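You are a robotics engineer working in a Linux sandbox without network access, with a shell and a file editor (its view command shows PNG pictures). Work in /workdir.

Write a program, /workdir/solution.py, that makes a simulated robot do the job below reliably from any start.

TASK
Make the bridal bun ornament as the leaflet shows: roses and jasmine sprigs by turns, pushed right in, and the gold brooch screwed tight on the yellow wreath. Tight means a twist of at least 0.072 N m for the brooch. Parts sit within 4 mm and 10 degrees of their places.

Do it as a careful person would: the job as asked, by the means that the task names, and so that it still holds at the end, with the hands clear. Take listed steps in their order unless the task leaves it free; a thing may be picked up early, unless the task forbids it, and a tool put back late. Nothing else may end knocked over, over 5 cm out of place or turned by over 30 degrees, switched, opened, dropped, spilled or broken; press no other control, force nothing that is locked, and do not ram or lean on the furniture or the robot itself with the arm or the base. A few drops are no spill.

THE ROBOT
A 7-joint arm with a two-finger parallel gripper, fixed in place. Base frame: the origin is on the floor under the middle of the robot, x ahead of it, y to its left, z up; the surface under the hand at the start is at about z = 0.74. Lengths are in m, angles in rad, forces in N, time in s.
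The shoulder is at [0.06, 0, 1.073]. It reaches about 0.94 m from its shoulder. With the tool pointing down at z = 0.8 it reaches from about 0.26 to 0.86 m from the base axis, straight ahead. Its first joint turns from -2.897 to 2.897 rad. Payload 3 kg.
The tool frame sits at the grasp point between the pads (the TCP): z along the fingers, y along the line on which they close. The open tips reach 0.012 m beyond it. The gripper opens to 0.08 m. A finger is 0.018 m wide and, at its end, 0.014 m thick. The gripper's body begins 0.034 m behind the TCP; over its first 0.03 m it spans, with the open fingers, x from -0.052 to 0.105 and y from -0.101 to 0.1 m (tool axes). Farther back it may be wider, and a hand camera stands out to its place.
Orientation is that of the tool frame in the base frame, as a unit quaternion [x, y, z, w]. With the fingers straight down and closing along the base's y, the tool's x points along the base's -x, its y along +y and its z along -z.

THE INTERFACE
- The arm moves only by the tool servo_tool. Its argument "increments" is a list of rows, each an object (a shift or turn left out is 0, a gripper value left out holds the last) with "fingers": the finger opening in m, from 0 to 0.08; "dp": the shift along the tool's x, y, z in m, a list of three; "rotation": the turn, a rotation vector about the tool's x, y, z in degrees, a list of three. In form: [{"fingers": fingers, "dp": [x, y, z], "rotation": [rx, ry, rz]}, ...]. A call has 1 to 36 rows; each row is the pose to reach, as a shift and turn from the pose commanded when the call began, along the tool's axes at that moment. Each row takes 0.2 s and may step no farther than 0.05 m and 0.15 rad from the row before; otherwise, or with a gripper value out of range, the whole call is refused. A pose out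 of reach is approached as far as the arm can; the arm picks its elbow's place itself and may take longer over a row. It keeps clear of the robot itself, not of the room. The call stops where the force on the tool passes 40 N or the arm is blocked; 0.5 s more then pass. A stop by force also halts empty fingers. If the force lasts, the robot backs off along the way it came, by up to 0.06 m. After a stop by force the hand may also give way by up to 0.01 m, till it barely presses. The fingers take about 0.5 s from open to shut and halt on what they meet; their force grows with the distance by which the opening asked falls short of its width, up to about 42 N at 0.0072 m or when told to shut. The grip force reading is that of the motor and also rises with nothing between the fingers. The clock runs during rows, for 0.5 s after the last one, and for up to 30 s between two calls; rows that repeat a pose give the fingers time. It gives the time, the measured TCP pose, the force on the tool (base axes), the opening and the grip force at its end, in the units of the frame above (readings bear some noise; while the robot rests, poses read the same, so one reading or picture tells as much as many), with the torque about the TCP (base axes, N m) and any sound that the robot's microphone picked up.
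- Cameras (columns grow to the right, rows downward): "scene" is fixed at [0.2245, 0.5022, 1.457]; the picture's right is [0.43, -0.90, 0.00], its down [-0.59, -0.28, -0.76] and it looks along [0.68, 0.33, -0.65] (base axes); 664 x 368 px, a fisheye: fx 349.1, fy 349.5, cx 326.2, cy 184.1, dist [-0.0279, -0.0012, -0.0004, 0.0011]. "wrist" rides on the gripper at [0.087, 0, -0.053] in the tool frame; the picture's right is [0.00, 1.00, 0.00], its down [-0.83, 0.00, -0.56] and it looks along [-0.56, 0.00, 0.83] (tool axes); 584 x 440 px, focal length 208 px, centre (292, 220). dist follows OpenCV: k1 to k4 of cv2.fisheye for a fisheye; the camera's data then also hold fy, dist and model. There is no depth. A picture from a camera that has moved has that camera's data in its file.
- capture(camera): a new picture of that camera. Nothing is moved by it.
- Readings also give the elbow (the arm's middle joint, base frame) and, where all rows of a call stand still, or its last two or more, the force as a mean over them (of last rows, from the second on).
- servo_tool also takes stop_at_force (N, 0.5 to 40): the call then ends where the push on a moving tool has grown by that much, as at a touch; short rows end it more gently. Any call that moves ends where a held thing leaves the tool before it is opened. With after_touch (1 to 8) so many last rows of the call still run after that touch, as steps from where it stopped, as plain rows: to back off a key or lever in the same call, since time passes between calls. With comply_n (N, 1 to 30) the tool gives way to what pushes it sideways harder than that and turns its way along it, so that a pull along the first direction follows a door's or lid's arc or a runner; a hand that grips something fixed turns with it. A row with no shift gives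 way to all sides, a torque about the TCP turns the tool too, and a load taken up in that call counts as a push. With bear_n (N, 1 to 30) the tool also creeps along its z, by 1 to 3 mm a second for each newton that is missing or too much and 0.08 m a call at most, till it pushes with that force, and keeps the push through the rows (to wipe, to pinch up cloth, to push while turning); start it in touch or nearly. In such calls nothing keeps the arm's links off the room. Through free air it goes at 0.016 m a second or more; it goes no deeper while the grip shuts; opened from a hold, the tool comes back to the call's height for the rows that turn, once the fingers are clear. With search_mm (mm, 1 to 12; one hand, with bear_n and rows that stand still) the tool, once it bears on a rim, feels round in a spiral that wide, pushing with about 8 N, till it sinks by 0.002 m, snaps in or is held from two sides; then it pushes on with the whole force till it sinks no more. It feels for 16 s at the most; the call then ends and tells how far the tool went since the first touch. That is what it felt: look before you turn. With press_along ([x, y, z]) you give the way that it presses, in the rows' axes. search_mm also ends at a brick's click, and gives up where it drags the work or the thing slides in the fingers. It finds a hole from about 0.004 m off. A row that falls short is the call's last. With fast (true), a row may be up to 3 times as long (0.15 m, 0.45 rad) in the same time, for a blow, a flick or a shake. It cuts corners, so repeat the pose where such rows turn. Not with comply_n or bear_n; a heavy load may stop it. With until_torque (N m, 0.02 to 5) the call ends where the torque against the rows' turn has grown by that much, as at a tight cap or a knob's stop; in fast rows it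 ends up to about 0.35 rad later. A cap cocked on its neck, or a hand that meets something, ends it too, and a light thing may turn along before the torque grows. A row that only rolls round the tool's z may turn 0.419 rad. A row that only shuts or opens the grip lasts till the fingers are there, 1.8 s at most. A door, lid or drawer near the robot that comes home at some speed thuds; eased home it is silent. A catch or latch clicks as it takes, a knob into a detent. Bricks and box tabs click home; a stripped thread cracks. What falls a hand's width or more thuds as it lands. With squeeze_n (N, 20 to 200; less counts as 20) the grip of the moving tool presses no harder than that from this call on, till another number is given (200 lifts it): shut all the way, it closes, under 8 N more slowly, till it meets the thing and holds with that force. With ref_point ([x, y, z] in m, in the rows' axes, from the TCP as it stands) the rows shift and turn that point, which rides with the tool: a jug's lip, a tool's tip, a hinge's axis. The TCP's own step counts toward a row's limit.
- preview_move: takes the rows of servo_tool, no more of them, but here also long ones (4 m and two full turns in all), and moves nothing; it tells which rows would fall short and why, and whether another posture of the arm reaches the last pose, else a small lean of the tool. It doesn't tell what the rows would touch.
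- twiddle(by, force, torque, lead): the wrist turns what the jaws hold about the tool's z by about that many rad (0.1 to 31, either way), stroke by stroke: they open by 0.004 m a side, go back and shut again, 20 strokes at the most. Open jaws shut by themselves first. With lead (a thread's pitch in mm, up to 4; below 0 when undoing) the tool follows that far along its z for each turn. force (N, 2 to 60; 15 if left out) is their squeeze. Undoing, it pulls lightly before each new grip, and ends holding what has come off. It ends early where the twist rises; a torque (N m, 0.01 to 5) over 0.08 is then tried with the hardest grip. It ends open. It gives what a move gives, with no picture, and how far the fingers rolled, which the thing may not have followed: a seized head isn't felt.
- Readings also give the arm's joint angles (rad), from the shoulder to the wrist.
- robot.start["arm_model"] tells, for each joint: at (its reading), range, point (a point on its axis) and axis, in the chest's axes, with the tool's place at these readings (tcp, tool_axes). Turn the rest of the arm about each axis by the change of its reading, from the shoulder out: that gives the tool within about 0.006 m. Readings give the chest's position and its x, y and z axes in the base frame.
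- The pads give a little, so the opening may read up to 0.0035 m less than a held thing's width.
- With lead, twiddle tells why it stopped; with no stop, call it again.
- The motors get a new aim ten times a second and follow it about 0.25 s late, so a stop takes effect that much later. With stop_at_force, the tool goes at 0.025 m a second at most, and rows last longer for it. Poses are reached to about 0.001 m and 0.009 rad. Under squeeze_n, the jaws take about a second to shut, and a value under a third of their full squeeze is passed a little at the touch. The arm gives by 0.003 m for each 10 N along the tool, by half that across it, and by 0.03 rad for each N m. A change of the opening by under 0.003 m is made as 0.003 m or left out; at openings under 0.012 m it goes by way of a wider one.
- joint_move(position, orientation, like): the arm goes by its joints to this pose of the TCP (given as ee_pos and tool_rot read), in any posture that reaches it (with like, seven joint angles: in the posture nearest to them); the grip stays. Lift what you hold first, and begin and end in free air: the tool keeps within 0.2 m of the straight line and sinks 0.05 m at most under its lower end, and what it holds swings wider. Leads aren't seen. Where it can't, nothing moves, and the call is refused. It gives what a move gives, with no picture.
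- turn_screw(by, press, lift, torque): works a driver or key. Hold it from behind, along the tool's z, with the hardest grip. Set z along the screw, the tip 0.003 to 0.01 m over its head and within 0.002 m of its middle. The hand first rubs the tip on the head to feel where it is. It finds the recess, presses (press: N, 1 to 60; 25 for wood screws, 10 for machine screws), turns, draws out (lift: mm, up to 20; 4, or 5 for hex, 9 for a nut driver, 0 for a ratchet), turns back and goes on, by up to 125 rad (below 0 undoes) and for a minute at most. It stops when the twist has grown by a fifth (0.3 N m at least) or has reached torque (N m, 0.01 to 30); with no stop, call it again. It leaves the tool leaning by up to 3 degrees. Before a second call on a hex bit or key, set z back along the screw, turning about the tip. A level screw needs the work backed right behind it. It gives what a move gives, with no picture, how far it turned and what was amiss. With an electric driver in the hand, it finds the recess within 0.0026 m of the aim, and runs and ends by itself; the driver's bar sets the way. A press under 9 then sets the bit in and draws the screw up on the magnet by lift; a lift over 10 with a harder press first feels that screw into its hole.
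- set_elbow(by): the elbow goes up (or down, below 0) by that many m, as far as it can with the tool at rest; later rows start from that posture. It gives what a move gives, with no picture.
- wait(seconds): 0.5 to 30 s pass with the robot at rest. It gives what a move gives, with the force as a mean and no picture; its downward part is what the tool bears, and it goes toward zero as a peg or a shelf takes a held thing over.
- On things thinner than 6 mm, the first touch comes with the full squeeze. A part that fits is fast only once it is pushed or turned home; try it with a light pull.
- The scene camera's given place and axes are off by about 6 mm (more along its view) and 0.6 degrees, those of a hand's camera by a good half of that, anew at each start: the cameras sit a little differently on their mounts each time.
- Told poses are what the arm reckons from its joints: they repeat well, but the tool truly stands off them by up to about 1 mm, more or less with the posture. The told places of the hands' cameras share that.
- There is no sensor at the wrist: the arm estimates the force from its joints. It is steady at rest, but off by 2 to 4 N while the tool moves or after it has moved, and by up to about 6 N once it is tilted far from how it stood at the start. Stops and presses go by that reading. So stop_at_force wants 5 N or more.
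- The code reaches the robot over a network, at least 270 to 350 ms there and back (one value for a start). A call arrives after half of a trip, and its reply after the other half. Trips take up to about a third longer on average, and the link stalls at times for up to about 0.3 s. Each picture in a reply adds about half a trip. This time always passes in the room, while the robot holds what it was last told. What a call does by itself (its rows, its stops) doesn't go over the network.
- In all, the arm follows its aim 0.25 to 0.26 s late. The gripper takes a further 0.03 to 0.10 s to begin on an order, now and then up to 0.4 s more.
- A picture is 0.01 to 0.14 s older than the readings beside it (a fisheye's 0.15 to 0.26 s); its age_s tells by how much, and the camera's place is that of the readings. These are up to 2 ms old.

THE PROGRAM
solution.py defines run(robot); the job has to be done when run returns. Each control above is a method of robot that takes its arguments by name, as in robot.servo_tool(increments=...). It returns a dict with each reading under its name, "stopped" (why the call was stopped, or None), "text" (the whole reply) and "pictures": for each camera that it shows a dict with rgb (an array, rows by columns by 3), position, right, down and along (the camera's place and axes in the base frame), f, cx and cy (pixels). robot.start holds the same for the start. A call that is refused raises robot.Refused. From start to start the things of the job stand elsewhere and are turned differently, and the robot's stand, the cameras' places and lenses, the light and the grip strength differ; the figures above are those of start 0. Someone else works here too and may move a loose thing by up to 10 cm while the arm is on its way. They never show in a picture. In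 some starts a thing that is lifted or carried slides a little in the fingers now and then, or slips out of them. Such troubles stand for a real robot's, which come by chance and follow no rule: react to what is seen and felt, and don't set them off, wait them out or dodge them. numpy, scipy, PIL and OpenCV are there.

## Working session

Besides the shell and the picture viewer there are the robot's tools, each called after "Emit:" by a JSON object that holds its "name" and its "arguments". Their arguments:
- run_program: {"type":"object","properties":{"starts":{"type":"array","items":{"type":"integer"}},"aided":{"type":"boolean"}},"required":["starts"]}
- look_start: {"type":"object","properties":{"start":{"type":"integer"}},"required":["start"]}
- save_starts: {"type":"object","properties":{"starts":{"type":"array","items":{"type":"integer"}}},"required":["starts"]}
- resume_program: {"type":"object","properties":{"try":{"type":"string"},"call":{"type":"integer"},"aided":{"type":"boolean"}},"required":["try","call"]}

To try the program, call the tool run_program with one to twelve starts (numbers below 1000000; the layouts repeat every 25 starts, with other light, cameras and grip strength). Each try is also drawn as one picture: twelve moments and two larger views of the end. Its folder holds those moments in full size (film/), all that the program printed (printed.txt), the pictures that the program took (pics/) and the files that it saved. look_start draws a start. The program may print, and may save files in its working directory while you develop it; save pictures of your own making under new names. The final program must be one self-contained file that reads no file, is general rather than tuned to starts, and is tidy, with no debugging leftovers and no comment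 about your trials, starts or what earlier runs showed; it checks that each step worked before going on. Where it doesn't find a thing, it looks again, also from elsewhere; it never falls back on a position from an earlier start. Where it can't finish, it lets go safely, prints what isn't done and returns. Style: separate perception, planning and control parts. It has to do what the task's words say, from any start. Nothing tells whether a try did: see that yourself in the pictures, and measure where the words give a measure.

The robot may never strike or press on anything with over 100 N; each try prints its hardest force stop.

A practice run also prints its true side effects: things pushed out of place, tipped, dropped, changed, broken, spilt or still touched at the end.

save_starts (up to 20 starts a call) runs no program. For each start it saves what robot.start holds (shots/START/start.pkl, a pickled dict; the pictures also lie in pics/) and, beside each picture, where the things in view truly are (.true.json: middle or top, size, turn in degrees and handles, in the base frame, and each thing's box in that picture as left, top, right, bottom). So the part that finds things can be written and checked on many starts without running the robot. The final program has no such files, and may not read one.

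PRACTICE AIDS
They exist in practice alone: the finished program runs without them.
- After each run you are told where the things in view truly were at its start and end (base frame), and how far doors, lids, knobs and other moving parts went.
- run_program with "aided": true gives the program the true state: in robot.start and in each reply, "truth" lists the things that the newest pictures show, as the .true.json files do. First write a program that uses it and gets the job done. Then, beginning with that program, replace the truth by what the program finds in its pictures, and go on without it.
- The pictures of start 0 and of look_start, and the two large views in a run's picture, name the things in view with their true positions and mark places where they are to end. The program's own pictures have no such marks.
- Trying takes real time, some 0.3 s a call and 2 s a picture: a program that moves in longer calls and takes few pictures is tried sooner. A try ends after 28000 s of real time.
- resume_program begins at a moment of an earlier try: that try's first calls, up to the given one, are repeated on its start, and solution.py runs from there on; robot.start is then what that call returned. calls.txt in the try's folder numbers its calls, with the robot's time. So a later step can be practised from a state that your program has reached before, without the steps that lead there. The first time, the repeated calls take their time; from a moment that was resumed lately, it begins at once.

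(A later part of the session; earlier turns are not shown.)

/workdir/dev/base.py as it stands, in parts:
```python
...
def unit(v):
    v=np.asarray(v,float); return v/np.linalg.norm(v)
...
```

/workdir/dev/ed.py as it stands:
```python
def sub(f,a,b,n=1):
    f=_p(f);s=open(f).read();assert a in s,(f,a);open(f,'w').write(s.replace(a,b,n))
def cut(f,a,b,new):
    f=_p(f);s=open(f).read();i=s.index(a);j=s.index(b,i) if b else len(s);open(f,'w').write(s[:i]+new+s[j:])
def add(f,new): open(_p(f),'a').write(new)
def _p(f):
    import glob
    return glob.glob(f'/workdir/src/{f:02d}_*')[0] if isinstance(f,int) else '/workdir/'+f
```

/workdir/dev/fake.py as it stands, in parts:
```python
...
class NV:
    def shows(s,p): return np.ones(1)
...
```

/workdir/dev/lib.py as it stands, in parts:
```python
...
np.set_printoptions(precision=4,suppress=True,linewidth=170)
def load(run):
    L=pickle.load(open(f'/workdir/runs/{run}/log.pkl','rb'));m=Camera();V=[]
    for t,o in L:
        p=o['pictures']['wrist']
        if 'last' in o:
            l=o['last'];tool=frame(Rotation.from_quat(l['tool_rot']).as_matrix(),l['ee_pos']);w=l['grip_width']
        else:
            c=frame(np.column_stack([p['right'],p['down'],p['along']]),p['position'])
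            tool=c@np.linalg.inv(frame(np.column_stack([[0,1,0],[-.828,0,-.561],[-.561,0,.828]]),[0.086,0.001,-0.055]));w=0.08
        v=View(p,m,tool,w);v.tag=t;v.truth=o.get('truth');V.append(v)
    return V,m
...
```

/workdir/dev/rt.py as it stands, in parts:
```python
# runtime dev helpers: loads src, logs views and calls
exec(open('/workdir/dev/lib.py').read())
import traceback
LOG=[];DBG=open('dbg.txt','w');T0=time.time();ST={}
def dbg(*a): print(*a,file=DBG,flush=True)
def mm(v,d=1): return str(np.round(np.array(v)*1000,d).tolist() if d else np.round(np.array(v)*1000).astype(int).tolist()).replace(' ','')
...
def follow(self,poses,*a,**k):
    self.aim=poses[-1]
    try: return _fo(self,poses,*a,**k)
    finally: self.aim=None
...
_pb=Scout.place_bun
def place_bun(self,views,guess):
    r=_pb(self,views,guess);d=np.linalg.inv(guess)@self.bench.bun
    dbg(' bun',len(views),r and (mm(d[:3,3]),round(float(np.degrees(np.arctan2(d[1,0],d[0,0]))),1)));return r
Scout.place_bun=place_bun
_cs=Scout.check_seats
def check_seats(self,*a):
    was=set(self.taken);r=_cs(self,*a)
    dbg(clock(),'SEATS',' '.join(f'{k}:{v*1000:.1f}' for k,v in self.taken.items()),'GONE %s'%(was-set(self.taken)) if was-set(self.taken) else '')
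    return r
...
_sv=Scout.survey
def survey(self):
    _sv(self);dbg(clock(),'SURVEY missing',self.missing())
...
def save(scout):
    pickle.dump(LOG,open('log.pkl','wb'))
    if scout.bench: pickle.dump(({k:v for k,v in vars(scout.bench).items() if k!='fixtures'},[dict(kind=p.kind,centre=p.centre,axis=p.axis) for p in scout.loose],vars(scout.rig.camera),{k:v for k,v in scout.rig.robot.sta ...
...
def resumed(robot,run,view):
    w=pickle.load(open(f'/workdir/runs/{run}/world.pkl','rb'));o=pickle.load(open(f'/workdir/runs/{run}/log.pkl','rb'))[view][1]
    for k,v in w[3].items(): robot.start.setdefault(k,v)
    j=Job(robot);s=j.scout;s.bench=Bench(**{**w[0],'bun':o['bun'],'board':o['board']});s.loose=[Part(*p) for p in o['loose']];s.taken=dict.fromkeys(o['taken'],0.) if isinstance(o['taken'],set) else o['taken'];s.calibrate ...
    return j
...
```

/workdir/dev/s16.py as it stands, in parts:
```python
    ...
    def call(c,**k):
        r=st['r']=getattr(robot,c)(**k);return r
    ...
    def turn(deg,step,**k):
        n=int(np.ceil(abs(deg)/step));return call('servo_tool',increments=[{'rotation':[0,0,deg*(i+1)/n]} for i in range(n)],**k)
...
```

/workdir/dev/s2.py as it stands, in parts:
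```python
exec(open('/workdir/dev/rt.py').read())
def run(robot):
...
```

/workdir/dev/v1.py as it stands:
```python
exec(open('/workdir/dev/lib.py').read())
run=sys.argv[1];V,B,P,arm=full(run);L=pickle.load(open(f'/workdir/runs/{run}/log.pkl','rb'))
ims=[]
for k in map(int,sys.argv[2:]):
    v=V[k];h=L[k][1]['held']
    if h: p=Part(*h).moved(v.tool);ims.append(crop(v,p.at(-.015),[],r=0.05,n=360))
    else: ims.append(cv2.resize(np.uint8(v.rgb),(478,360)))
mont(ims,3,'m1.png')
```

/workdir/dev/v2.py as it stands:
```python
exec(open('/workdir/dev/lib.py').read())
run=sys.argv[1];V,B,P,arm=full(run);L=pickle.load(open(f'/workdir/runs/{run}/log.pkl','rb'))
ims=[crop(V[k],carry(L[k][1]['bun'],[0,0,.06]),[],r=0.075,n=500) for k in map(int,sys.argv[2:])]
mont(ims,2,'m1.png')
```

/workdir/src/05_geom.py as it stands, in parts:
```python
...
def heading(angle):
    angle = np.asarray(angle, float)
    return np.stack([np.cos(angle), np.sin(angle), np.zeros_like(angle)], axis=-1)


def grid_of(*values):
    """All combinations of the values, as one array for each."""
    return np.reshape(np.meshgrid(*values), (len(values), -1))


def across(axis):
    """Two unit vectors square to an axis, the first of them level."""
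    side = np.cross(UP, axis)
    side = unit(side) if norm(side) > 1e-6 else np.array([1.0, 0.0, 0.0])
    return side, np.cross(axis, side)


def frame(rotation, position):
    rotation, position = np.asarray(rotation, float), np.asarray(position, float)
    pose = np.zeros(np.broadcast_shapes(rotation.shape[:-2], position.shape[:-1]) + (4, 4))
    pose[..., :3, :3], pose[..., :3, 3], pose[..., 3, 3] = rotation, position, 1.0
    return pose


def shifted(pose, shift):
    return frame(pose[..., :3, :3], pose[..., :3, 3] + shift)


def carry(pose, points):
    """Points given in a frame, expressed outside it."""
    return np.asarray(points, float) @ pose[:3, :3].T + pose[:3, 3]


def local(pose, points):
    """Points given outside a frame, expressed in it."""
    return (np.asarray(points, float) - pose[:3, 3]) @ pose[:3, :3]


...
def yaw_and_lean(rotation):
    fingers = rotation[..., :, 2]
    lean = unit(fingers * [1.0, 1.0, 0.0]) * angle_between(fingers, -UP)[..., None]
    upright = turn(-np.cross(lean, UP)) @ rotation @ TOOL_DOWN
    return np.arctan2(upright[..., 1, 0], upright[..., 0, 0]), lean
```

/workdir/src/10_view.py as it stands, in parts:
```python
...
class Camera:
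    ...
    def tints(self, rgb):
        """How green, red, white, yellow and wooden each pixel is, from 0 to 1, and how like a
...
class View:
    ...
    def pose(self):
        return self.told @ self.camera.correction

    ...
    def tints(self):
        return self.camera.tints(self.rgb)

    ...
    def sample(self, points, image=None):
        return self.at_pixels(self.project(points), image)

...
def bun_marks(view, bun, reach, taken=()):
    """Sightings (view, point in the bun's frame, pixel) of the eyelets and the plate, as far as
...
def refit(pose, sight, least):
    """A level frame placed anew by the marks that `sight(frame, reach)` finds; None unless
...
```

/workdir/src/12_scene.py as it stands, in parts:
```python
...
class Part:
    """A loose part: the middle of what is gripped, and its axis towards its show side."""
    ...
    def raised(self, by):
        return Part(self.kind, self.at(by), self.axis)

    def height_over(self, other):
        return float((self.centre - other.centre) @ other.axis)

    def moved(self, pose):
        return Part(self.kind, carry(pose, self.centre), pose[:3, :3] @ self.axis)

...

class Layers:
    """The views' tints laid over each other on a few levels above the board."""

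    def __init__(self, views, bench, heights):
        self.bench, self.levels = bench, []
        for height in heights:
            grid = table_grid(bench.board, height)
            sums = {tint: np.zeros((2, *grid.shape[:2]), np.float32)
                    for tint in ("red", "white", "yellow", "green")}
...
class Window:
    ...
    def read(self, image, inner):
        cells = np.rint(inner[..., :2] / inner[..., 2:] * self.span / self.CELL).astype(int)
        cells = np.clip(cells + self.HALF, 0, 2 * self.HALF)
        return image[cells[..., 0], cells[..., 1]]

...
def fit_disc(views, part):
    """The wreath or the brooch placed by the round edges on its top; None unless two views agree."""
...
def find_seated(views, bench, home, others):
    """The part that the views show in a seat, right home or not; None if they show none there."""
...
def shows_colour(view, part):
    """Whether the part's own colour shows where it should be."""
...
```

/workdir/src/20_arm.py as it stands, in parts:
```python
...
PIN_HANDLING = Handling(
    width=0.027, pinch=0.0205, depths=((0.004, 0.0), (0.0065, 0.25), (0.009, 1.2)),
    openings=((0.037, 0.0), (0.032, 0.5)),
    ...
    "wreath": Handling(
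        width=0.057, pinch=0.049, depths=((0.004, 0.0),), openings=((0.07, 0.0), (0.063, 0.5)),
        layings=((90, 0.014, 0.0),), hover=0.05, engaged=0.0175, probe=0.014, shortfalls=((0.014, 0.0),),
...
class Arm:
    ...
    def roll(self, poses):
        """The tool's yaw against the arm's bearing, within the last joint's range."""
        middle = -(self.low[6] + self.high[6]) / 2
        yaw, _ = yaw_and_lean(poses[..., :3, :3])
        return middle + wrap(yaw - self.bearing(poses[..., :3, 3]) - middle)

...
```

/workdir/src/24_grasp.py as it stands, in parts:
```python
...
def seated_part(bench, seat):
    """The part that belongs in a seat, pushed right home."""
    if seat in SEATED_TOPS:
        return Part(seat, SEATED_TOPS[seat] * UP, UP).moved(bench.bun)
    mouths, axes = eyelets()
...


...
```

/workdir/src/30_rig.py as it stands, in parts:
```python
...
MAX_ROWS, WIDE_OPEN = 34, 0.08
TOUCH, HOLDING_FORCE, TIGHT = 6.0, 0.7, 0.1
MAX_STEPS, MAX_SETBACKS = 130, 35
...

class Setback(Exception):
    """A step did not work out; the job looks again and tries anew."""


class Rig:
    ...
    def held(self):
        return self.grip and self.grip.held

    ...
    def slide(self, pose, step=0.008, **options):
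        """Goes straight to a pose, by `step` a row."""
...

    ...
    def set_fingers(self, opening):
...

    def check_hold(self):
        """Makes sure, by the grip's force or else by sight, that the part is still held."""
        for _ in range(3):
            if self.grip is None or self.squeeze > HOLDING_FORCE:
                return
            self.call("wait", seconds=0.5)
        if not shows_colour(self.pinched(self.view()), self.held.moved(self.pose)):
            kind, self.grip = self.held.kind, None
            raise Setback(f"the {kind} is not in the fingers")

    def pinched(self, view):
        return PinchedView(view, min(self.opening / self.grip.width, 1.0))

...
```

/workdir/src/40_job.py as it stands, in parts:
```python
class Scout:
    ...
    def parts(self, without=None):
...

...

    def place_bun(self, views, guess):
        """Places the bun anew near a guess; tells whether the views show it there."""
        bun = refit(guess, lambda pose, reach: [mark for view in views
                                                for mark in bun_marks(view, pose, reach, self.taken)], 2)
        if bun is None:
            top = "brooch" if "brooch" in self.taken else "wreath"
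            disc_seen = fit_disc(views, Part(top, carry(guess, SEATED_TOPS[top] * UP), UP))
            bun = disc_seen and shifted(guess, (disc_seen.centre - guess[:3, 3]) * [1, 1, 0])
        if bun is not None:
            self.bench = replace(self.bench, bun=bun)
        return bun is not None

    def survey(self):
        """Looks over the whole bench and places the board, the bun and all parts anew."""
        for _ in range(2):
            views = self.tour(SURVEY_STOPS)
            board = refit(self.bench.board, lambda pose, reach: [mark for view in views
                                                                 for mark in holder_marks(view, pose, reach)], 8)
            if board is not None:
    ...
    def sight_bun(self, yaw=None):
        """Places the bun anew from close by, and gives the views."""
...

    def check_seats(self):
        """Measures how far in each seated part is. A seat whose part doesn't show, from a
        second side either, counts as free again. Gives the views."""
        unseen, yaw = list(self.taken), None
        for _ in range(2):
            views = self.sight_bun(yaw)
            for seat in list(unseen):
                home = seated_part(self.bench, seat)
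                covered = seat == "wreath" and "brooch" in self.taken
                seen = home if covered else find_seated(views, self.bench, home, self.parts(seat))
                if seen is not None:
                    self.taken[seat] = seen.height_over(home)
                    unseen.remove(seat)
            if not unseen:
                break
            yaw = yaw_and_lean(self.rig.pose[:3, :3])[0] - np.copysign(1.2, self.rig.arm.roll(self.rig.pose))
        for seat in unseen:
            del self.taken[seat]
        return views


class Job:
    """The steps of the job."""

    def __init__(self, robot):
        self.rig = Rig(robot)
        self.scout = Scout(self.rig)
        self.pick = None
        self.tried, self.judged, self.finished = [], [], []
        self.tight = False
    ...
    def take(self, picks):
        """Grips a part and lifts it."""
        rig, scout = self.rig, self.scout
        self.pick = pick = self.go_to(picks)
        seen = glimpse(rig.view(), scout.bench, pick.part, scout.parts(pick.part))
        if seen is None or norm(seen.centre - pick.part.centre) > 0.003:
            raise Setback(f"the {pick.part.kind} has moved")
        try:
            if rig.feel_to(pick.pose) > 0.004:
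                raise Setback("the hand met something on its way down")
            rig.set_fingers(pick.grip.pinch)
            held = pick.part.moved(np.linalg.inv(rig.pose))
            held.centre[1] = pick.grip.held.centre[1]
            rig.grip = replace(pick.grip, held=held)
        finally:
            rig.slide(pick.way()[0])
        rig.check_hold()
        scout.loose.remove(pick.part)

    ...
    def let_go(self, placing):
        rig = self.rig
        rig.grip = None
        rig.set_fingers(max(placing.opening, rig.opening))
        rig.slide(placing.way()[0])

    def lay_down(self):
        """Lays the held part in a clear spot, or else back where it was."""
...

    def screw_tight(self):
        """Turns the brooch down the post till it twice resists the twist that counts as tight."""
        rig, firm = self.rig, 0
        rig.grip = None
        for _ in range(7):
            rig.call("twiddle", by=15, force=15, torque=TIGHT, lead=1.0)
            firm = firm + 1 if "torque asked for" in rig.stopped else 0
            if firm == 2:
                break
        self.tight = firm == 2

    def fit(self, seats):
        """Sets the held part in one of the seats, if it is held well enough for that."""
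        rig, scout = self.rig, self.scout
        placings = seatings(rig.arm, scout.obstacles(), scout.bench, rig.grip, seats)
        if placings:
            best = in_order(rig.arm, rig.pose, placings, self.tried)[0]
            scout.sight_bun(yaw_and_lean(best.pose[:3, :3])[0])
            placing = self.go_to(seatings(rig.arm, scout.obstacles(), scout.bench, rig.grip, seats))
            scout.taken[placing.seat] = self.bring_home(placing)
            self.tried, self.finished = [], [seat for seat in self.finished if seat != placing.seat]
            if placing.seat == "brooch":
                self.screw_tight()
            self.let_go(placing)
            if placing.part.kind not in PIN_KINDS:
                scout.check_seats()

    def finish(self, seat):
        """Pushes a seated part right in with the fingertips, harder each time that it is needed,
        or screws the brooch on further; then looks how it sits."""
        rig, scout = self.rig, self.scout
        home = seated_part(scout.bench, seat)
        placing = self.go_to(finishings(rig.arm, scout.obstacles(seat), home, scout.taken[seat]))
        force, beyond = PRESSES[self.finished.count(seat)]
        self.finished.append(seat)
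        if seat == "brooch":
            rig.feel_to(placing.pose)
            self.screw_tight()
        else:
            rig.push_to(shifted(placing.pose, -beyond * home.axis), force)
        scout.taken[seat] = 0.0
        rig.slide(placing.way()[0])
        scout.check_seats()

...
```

```bash
cd /workdir; cat > /tmp/e1.py <<'E'
exec(open('/workdir/dev/ed.py').read())
sub(20,'width=0.027, pinch=0.0205','width=0.027, pinch=0.023')
sub(20,'width=0.057, pinch=0.049','width=0.057, pinch=0.046')
sub(12,'class Layers:','''def fit_blooms(views, bun, pins):
    """The frame near `bun` in which the heads of the pins that are seated in it best meet their
    colours; None if they don't."""
    spokes = heading(np.arange(12) * np.pi / 6)[:, :2]
    spots = np.vstack([radius * spokes for radius in (0.004, 0.008, 0.011, 0.0155)])
    weights = np.repeat([0.2, 0.3, 0.5, -0.5], 12) / 12
    heads = [(view, view.tints[OUTLINES[pin.kind][-1][0]],
              local(bun, pin.centre + spots @ across(unit(view.eye - pin.centre))))
             for view in views for pin in pins if view.shows(pin.centre)]
    if len(heads) < 5:
        return None
    for shift, swing in ((0.015, 0.65), (0.004, 0.08), (0.001, 0.02)):
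        x, y, yaw = grid_of(*[np.linspace(-shift, shift, 9)] * 2, np.linspace(-swing, swing, 17))
        tries = bun @ frame(turn(np.outer(yaw, UP)), np.column_stack([x, y, 0 * x]))
        support = np.mean([view.sample(points @ tries[:, :3, :3].swapaxes(1, 2) + tries[:, None, :3, 3], tint) @ weights
                           for view, tint, points in heads], axis=0)
        bun = tries[np.argmax(support - 0.02 * np.abs(yaw))]
    return bun if support.max() > 0.45 else None


class Layers:''')
cut(40,'    def place_bun','    def survey','''    def place_bun(self, views, guess):
        """Places the bun anew near a guess: by the blooms in it, and more finely by its free
        eyelets or by what is on its post. Tells whether the views show it there."""
        pins = [seated_part(replace(self.bench, bun=guess), seat).raised(height)
                for seat, height in self.taken.items() if seat not in SEATED_TOPS]
        rough = fit_blooms(views, guess, pins) if len(pins) > 6 else None
        guess = guess if rough is None else rough
        bun = refit(guess, lambda pose, reach: [mark for view in views
                                                for mark in bun_marks(view, pose, reach, self.taken)], 2)
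        if bun is None:
            top = "brooch" if "brooch" in self.taken else "wreath"
            disc_seen = fit_disc(views, Part(top, carry(guess, SEATED_TOPS[top] * UP), UP))
            bun = shifted(guess, (disc_seen.centre - guess[:3, 3]) * [1, 1, 0]) if disc_seen else rough
        if bun is not None:
            self.bench = replace(self.bench, bun=bun)
        return bun is not None

''')
cut(40,'    def check_seats','class Job','''    def check_seats(self):
        """Measures how far in each seated part is. A seat counts as free again if not even the
        colour of its part shows there, from a second side either. Gives the views."""
        unseen, yaw, shown = list(self.taken), None, set()
        for _ in range(2):
            views = self.sight_bun(yaw)
            for seat in list(unseen):
                home = seated_part(self.bench, seat)
                covered = seat == "wreath" and "brooch" in self.taken
                seen = home if covered else find_seated(views, self.bench, home, self.parts(seat))
                if seen is not None:
                    self.taken[seat] = seen.height_over(home)
                    unseen.remove(seat)
                elif all(shows_colour(view, home.raised(self.taken[seat])) for view in views):
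                    shown.add(seat)
            if not unseen:
                break
            yaw = yaw_and_lean(self.rig.pose[:3, :3])[0] - np.copysign(1.2, self.rig.arm.roll(self.rig.pose))
        for seat in set(unseen) - shown:
            del self.taken[seat]
        return views


''')
sub(30,'TOUCH, HOLDING_FORCE, TIGHT = 6.0, 0.7, 0.1','TOUCH, HOLDING_FORCE = 6.0, 0.5')
sub(30,'''

class Setback''','''
# The brooch runs freely for this angle (rad) at a pitch of 1 mm. From there on it is turned in short
# twists under a press (N) that holds the bun still, till so many in a row end at this torque (N m).
FREE_RUN, SHORT_TWIST, BEARING, FIRM_TWISTS, TIGHT = 35.0, 0.35, 9.0, 4, 0.22


class Setback''')
cut(30,'    def check_hold','    def pinched','''    def feels_hold(self):
        """Whether the fingers press on something; on a soft part they go slack for moments."""
        for _ in range(3):
            if self.squeeze > HOLDING_FORCE:
                break
            self.call("wait", seconds=0.5)
        return self.squeeze > HOLDING_FORCE

    def shut_on(self, grip):
        """Shuts the fingers on a part, a second time if they stay slack."""
        for _ in range(2):
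            self.set_fingers(grip.pinch)
            if self.feels_hold():
                return
            self.set_fingers(grip.opening)
        raise Setback(f"the fingers miss the {grip.held.kind}")

    def check_hold(self):
        """Makes sure, by the grip's force or else by sight, that the part is still held."""
        if self.grip and not (self.feels_hold() or shows_colour(self.pinched(self.view()), self.held.moved(self.pose))):
            kind, self.grip = self.held.kind, None
            raise Setback(f"the {kind} is not in the fingers")

    def twist(self):
        """One short, pressing twist about the tool's axis; tells whether it came up hard."""
        angles = np.degrees(SHORT_TWIST) * np.array([0.0, 0.0, 0.2, 0.4, 0.6, 0.8, 1.0])
        self.call("servo_tool", increments=[{"rotation": [0.0, 0.0, float(angle)]} for angle in angles],
                  bear_n=BEARING, until_torque=TIGHT)
        return "torque" in self.stopped

    def ease_off(self, opening):
        """Ends a press, then opens the fingers."""
        self.call("servo_tool", increments=[{}] * 5, bear_n=1.0)
        self.set_fingers(opening)

    def wind_back(self, spot):
        """Rolls the upright tool back over a spot as far as its last joint allows."""
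        angles = np.linspace(0.0, self.joints[6] - self.arm.low[6] - 0.7, 40)
        self.follow(frame(turn(np.outer(angles, UP)) @ self.pose[:3, :3], spot))

''')
sub(40,'''            rig.set_fingers(pick.grip.pinch)
''','''            rig.shut_on(pick.grip)
''')
sub(40,'''        rig.slide(placing.way()[0])

    def lay_down''','''        rig.slide(frame(rig.pose[:3, :3], placing.way()[0, :3, 3]))

    def lay_down''')
cut(40,'    def screw_tight','    def fit','''    def run_down(self):
        """Spins the brooch down the free part of its thread."""
        self.rig.grip = None
        for _ in range(2):
            self.rig.call("twiddle", by=FREE_RUN / 2, force=15, torque=0.06, lead=1.0)
            if "twist" in self.rig.stopped:
                break

    def screw_tight(self):
        """Turns the brooch, which stands between the open fingers, on till it is tight."""
        rig, how, firm = self.rig, HANDLING["brooch"], 0
        height = rig.pose[2, 3]
        for _ in range(10):
            rig.wind_back([*rig.pose[:2, 3], height])
            rig.set_fingers(how.pinch)
            if not rig.feels_hold():
                rig.set_fingers(how.release)
                break
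            for _ in range(int((rig.arm.high[6] - 0.3 - rig.joints[6]) / SHORT_TWIST)):
                firm = firm + 1 if rig.twist() else 0
                self.tight = firm == FIRM_TWISTS
                if self.tight:
                    break
            rig.ease_off(how.release)
            if self.tight:
                break

''')
sub(40,'''            if placing.seat == "brooch":
                self.screw_tight()''','''            if placing.seat == "brooch":
                self.run_down()
                self.screw_tight()''')
sub(40,'''        scout.taken[seat] = 0.0
        rig.slide(placing.way()[0])''','''        scout.taken[seat] = 0.0
        self.let_go(placing)''')
sub(40,'''        rig.set_fingers(max(placing.opening, rig.opening))
''','''        if rig.opening < placing.opening - 0.002:
            rig.set_fingers(placing.opening)
''')
# dev runtime
sub('dev/rt.py',"    pickle.dump(LOG,open('log.pkl','wb'))","    for k in range(0,len(LOG),40): pickle.dump(LOG[k:k+40],open(f'log{k//40:02d}.pkl','wb'))")
sub('dev/rt.py',"o=pickle.load(open(f'/workdir/runs/{run}/log.pkl','rb'))[view][1]","o=getlog(run)[view][1]")
sub('dev/lib.py',"def load(run):\n    L=pickle.load(open(f'/workdir/runs/{run}/log.pkl','rb'));","def getlog(run): return [x for f in sorted(glob.glob(f'/workdir/runs/{run}/log*.pkl')) for x in pickle.load(open(f,'rb'))]\ndef load(run):\n    L=getlog(run);")
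sub('dev/rt.py',"""    dbg(' bun',len(views),r and (mm(d[:3,3]),round(float(np.degrees(np.arctan2(d[1,0],d[0,0]))),1)));return r""",
"""    dbg(' bun',len(views),r and (mm(d[:3,3]),round(float(np.degrees(np.arctan2(d[1,0],d[0,0]))),1)),bun_err(self.bench.bun,views),ST.pop('fb',''));return r
def bun_err(b,views):
    t=[t for v in views for t in v.truth or [] if 'pad' in t['name']]
    return f"E{mm(b[:2,3]-t[-1]['centre'][:2])}{(np.degrees(np.arctan2(b[1,0],b[0,0]))-t[-1]['yaw']+90)%180-90:.1f}" if t and b is not None else 'none'
_fb=fit_blooms
def fit_blooms(views,*a):
    r=_fb(views,*a);ST['fb']='blooms '+bun_err(r,views);return r""")
E
python3 /tmp/e1.py; sed -i "s/L=pickle.load(open(f'\/workdir\/runs\/{run}\/log.pkl','rb'))/L=getlog(run)/" dev/v1.py dev/v2.py; grep -n "log.pkl" dev/*.py | cut -c1-90; cat dev/fake.py | cut -c1-200; cat dev/why.py | cut -c1-220; cat dev/all.txt
```

```text
dev/base.py:31:        pickle.dump(s.log,open('log.pkl','wb'))
dev/s11.py:4:    o=pickle.load(open('/workdir/runs/029_start4/log.pkl','rb'))[75][1]
dev/t10.py:4:run='029_start4';V,B,P,arm=full(run);L=pickle.load(open(f'/workdir/runs/{run}
dev/t9.py:10:V,B,P,arm=full('015_start1');L=pickle.load(open('/workdir/runs/015_start1/log
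dev/t9.py:11:W=full('020_start1');L2=pickle.load(open('/workdir/runs/020_start1/log.pkl','
# kinematics-only run of the whole job on saved worlds
exec(open('/workdir/dev/t3.py').read().split("def one")[0])
import io,contextlib,collections
class Fake:
    class Refused(Exception): pass
    def __init__(s,start):
        s.start=start;s.arm=Arm(start);s.q=np.array(start['joint angles']);s.pose=s.arm.chain(s.q[None])[0][0];s.w=.08;s.t=0
    def R(s,st=None): return dict(tool_rot=Rotation.from_matrix(s.pose[:3,:3]).as_quat(),ee_pos=s.pose[:3,3],grip_width=s.w,grip_force=3,stopped=st,**{'joint angles':s.q})
    def servo_tool(s,increments,**k):
        assert 1<=len(increments)<=36
        b=s.pose;prev=np.eye(4)
        for r in increments:
            d=frame(turn(np.radians(r.get('rotation',[0,0,0]))),r.get('dp',[0,0,0]));a,c=strides(np.array([prev,d]));assert a<.05 and c<.15,(a,c);prev=d
            s.q=np.clip(s.arm.solve((b@d)[None],s.q[None],3)[0][0],s.arm.low,s.arm.high);s.w=r.get('fingers',s.w);s.t+=.2
        s.pose=s.arm.chain(s.q[None])[0][0];s.t+=.85;return s.R()
    def set_elbow(s,by):
        q=s.arm.postures(s.pose[None])[0][0];s.t+=2
        for _ in range(20): s.q=s.arm.solve(s.pose[None],(s.q+.1*(q-s.q)*[1,1,1,0,0,0,0])[None],3)[0][0]
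        return s.R()
    def twiddle(s,**k): s.t+=80;return s.R('torque asked for')
class NV:
    def shows(s,p): return np.ones(1)
Rig.view=lambda s:NV();Rig.pinched=lambda s,v:v
slide_between=lambda *a:0.;glimpse=lambda v,b,p,*o:p;find_seated=lambda v,b,p,o:p;find_again=lambda v,b,p,o:p
Scout.place_bun=lambda *a:True;Scout.gather=lambda *a:None
def one(run):
    w=pickle.load(open(f'/workdir/runs/{run}/world.pkl','rb'));B,P,arm=world(run);f=Fake(w[3]);j=Job(f);s=j.scout;out=[];t0=time.time()
    s.bench,s.loose,s.calibrated=B,P,True;s.lost=s.missing();s.tour(BACK_STOPS)
    go=j.go_to;ld=j.lay_down
    def go_to(o,*a):
        p=go(o,*a)
        if isinstance(p,Pick): out.append(' '+p.part.kind[0]+'%.0f'%p.cost)
        elif p.seat is not None: out.append('>%s(%s,%.1f)'%(str(p.seat)[0],gname(j.rig.grip)[1:],p.cost))
        return p
    def lay_down():
        ld();p=s.loose[-1]
        if p.kind in PIN_KINDS and p.axis[2]>-.5: s.loose[-1]=Part(p.kind,np.array([*p.centre[:2],B.board[2,3]+.0133]),unit(p.axis*[1,1,0]))
    j.go_to=go_to;j.lay_down=lay_down
    Setback.__init__=lambda e,m:out.append('!'+sys._getframe(3).f_code.co_name+'/'+sys._getframe(4).f_code.co_name+':'+m[-12:])
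    tv=j.rig.travel;cnt=[0]
    def travel(goals,O,opening=None):
        st=(j.rig.joints,j.rig.pose)
        try: return tv(goals,O,opening)
        except Setback:
            cnt[0]+=1
            if cnt[0]<2: pickle.dump((run,*st,goals,O.slabs,O.balls,opening or j.rig.opening,j.rig.held and (j.rig.held.kind,j.rig.held.centre,j.rig.held.axis)),open('/tmp/fail%s.pkl'%run.split('start
            raise
    j.rig.travel=travel
    with contextlib.redirect_stdout(io.StringIO()): j.work()
    return run[9:]+''.join(o for o in out if '!' in o or o[0]==' ' and float(o[2:])>8 or o[0]=='>' and float(o[:-1].split(',')[1])>2.5)[:300]+' takes %d'%sum(o[0]==' ' for o in out)+' | %d %.0fs cpu %
MAX_SETBACKS=4;MAX_STEPS=60
if __name__=='__main__':
    from multiprocessing import Pool
    A={r.split('start')[1]:r for r in open('/workdir/dev/all.txt').read().split()}
    for s in Pool(2).imap(one,[A[k] for k in sys.argv[1:]]): print(s,flush=True)
exec(open('/workdir/dev/t3.py').read().split("def one")[0])
for n in sys.argv[1:]:
    run,q,pose,goals,sl,ba,op,held=pickle.load(open(f'/tmp/fail{n}.pkl','rb'));B,P,arm=world(run);O=Obstacles(sl,ba);held=held and Part(*held)
    print(n,'q',q.round(2),'goals',len(goals),'gap',O.hand_gap(pose[None],op,held),'armgap',O.arm_gap(arm,q[None]),held and held.kind)
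    for g in goals[:2]:
        print(' goal q',arm.postures(g[:1])[0][0].round(2),arm.postures(g)[1].round(1),'gap',O.hand_gap(g[:1],op,held),O.arm_gap(arm,arm.postures(g)[0]))
        why=[];_t=track
        def tr(arm,j,poses,O):
            r=_t(arm,j,poses,O)
            if r is None:
                t=[j]
                for k,p in enumerate(poses):
                    x,m=arm.solve(p[None],t[-1][None],2);t.append(x[0]);room=np.minimum(x-arm.low,arm.high-x)[0]
                    if m[0]>.002 or room.min()<.06: why.append('%d/%d:%s'%(k,len(poses),'miss' if m[0]>.002 else 'j%d'%(room.argmin()+1)));break
                else: gp=O.arm_gap(arm,np.array(t));why.append('arm%d/%d'%(gp.argmin(),len(poses)))
            return r
        track=tr;r=plan_route(arm,q,pose,g[0],O,op,held);print('  route',r and r[1].round(2),r and track(arm,r[1],g,O),why[:12]);track=_t
009_start0 008_start1 008_start2 008_start3 008_start4 008_start5 008_start6 008_start7 010_start8 010_start9 010_start10 010_start11 010_start12 010_start13 010_start14 010_start15 010_start16 011_start17 011_start18 011_start19 011_start20 011_start21 011_start22 011_start23 011_start24
```

```bash
cd /workdir; ls; wc -l src/*.py; cat dev/rt.py; cat dev/d.sh; cat solution.py | head -5
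```

```text
an.py
dev
old
pics
runs
shots
solution.py
src
start0
    18 src/00_head.py
    54 src/03_const.py
    92 src/05_geom.py
    26 src/06_hand.py
   280 src/10_view.py
   578 src/12_scene.py
   140 src/20_arm.py
   194 src/22_route.py
   271 src/24_grasp.py
   166 src/30_rig.py
   447 src/40_job.py
  2266 total
# runtime dev helpers: loads src, logs views and calls
exec(open('/workdir/dev/lib.py').read())
import traceback
LOG=[];DBG=open('dbg.txt','w');T0=time.time();ST={}
def dbg(*a): print(*a,file=DBG,flush=True)
def mm(v,d=1): return str(np.round(np.array(v)*1000,d).tolist() if d else np.round(np.array(v)*1000).astype(int).tolist()).replace(' ','')
def caller(skip=('follow','slide','travel','go_to','look','_v','set_fingers','_note','call','<listcomp>','feel_to','_feel','close_ups')):
    f=sys._getframe(1)
    while f.f_code.co_name in skip: f=f.f_back
    return f.f_code.co_name
def truth_err(p,truth,R=np.eye(3)):
    if not truth or not any(p.kind in t['name'] for t in truth): return ''
    e,dt,tt=match(p,truth);return f'TRUE err {mm(e@R/1000)} dtilt {dt:.0f} ({tt})'
def _v(self):
    reply=self.robot.capture(camera='wrist')
    v=View(reply['pictures']['wrist'],self.camera,self.pose,self.opening)
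    J=ST.get('job');B=J and J.scout.bench
    o={'pictures':{'wrist':reply['pictures']['wrist']},'truth':reply.get('truth'),'last':{k:x for k,x in self.reply.items() if k not in('truth','pictures')},'held':self.held and (self.held.kind,self.held.centre,self.held.axis),
       'bun':B and B.bun,'board':B and B.board,'taken':J and dict(J.scout.taken),'loose':J and [(p.kind,p.centre,p.axis) for p in J.scout.loose]}
    v.n=len(LOG);v.truth=reply.get('truth');LOG.append((caller(),o))
    dbg('  view',v.n,caller())
    return v
Rig.view=_v
_n=Rig.note
def _note(self,r):
    _n(self,r);self.reply=r
    extra=[l for l in r.get('text','').split('\n') if l.split(':')[0] not in r and l.strip()] if hasattr(self,'began') else ''
    self.began=1;aim=getattr(self,'aim',None);e=''
    if aim is not None: d=np.linalg.inv(self.pose)@aim;e=f'err {mm(d[:3,3])} {np.degrees(norm(rotvec_of(d[:3,:3]))):.1f}'
    dbg(f"  {r['clock']:.1f} {caller()} w{self.opening*1000:.1f}/{self.squeeze} F{mm(np.array(r['force'])/1000,0)} {e}",(r.get('stopped') or '')[:90],r.get('sound',''),r.get('fingers rolled',''),extra or '')
Rig.note=_note
_fo=Rig.follow
def follow(self,poses,*a,**k):
    self.aim=poses[-1]
    try: return _fo(self,poses,*a,**k)
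    finally: self.aim=None
Rig.follow=follow
def gname(g):
    h=getattr(g,'held',g)
    return 'a%.0f'%np.degrees(np.arctan2(-h.axis[0],-h.axis[2]))+('k%.0f'%np.degrees(np.arcsin(-h.axis[1])) if abs(h.axis[1])>.02 else '')+'d%.0f'%(h.centre[2]*1000)
def clock(): return f"{ST['job'].rig.reply['clock']:.0f}s v{len(LOG)}"
_go=Job.go_to
def go_to(self,options,*a):
    p=_go(self,options,*a);B=self.scout.bench;tilt=round(np.degrees(angle_between(p.part.axis,UP)));lean=round(np.degrees(angle_between(p.pose[:3,2],-UP)))
    if isinstance(p,Pick): dbg(clock(),'TAKE',p.part.kind,mm(local(B.board,p.part.centre),0),'tilt',tilt,gname(p.grip),f'c{p.cost:.1f} lean {lean}',truth_err(p.part,LOG[-1][1]['truth']))
    else: dbg(clock(),caller(('go_to',)).upper(),p.seat if p.seat is not None else mm(local(B.board,p.part.centre),0),'tilt',tilt,f'c{p.cost:.1f} lean {lean} back {norm(p.back)*1000:.0f}')
    return p
Job.go_to=go_to
_gl=glimpse;_fp=fit_pin
def fit_pin(*a,**k):
    r=_fp(*a,**k);ST.setdefault('fit',[]).append(r);return r
_sb=slide_between
def slide_between(a,b,h,*o):
    r=_sb(a,b,h,*o);dbg(' slide',b.n,r if r is None else mm(r),truth_err(h.moved(b.tool),b.truth,b.tool[:3,:3]));return r
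def glimpse(view,bench,part,others):
    r=_gl(view,bench,part,others);s='';q=r
    if part.kind in PIN_KINDS: f=ST['fit'][-1];q=f[0];s='%.2f %.2f'%f[1:3]
    T=np.linalg.inv(view.tool)
    if q: s+=f' d{mm((q.centre-part.centre)@view.tool[:3,:3])} {gname(part.moved(T))}>{gname(q.moved(T))}'
    dbg(' glimpse',view.n,'held' if isinstance(view,PinchedView) else 'hover','ok' if r else 'NONE',s,truth_err(part,view.truth,view.tool[:3,:3]))
    return r
_pb=Scout.place_bun
def place_bun(self,views,guess):
    r=_pb(self,views,guess);d=np.linalg.inv(guess)@self.bench.bun
    dbg(' bun',len(views),r and (mm(d[:3,3]),round(float(np.degrees(np.arctan2(d[1,0],d[0,0]))),1)),bun_err(self.bench.bun,views),ST.pop('fb',''));return r
def bun_err(b,views):
    t=[t for v in views for t in v.truth or [] if 'pad' in t['name']]
    return f"E{mm(b[:2,3]-t[-1]['centre'][:2])}{(np.degrees(np.arctan2(b[1,0],b[0,0]))-t[-1]['yaw']+90)%180-90:.1f}" if t and b is not None else 'none'
_fb=fit_blooms
def fit_blooms(views,*a):
    r=_fb(views,*a);ST['fb']='blooms '+bun_err(r,views);return r
Scout.place_bun=place_bun
_cs=Scout.check_seats
def check_seats(self,*a):
    was=set(self.taken);r=_cs(self,*a)
    dbg(clock(),'SEATS',' '.join(f'{k}:{v*1000:.1f}' for k,v in self.taken.items()),'GONE %s'%(was-set(self.taken)) if was-set(self.taken) else '')
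    return r
Scout.check_seats=check_seats
_sv=Scout.survey
def survey(self):
    _sv(self);dbg(clock(),'SURVEY missing',self.missing())
Scout.survey=survey
def _si(self,*a): dbg(clock(),'SETBACK',*a)
Setback.__init__=_si
def save(scout):
    for k in range(0,len(LOG),40): pickle.dump(LOG[k:k+40],open(f'log{k//40:02d}.pkl','wb'))
    if scout.bench: pickle.dump(({k:v for k,v in vars(scout.bench).items() if k!='fixtures'},[dict(kind=p.kind,centre=p.centre,axis=p.axis) for p in scout.loose],vars(scout.rig.camera),{k:v for k,v in scout.rig.robot.start.items() if k!='pictures'}),open('world.pkl','wb'))
_ji=Job.__init__
def _init(self,robot): _ji(self,robot);ST['job']=self
Job.__init__=_init
_run=run;MAX_SETBACKS=9;MAX_STEPS=60
def run(robot):
    try: _run(robot)
    finally:
        j=ST['job'];save(j.scout);dbg(clock(),'END real',round(time.time()-T0),'cpu',round(time.process_time()),'taken',len(j.scout.taken),'tight',j.tight)
def resumed(robot,run,view):
    w=pickle.load(open(f'/workdir/runs/{run}/world.pkl','rb'));o=getlog(run)[view][1]
    for k,v in w[3].items(): robot.start.setdefault(k,v)
    j=Job(robot);s=j.scout;s.bench=Bench(**{**w[0],'bun':o['bun'],'board':o['board']});s.loose=[Part(*p) for p in o['loose']];s.taken=dict.fromkeys(o['taken'],0.) if isinstance(o['taken'],set) else o['taken'];s.calibrated=True;vars(j.rig.camera).update(w[2])
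    return j
def go_on(robot,run,view):
    j=resumed(robot,run,view)
    try: j.work();j.leave()
    finally: save(j.scout);dbg(clock(),'END real',round(time.time()-T0),'cpu',round(time.process_time()),'taken',len(j.scout.taken),'tight',j.tight)
#!/bin/bash
grep -v '^  ' /workdir/runs/$1*/dbg.txt -h | sed 's/TRUE err //;s/ tilt / t/;s/dtilt/dt/;s/glimpse //;s/ back [0-9]*//' | cut -c1-140
exec(open('/workdir/dev/s16.py').read())
```

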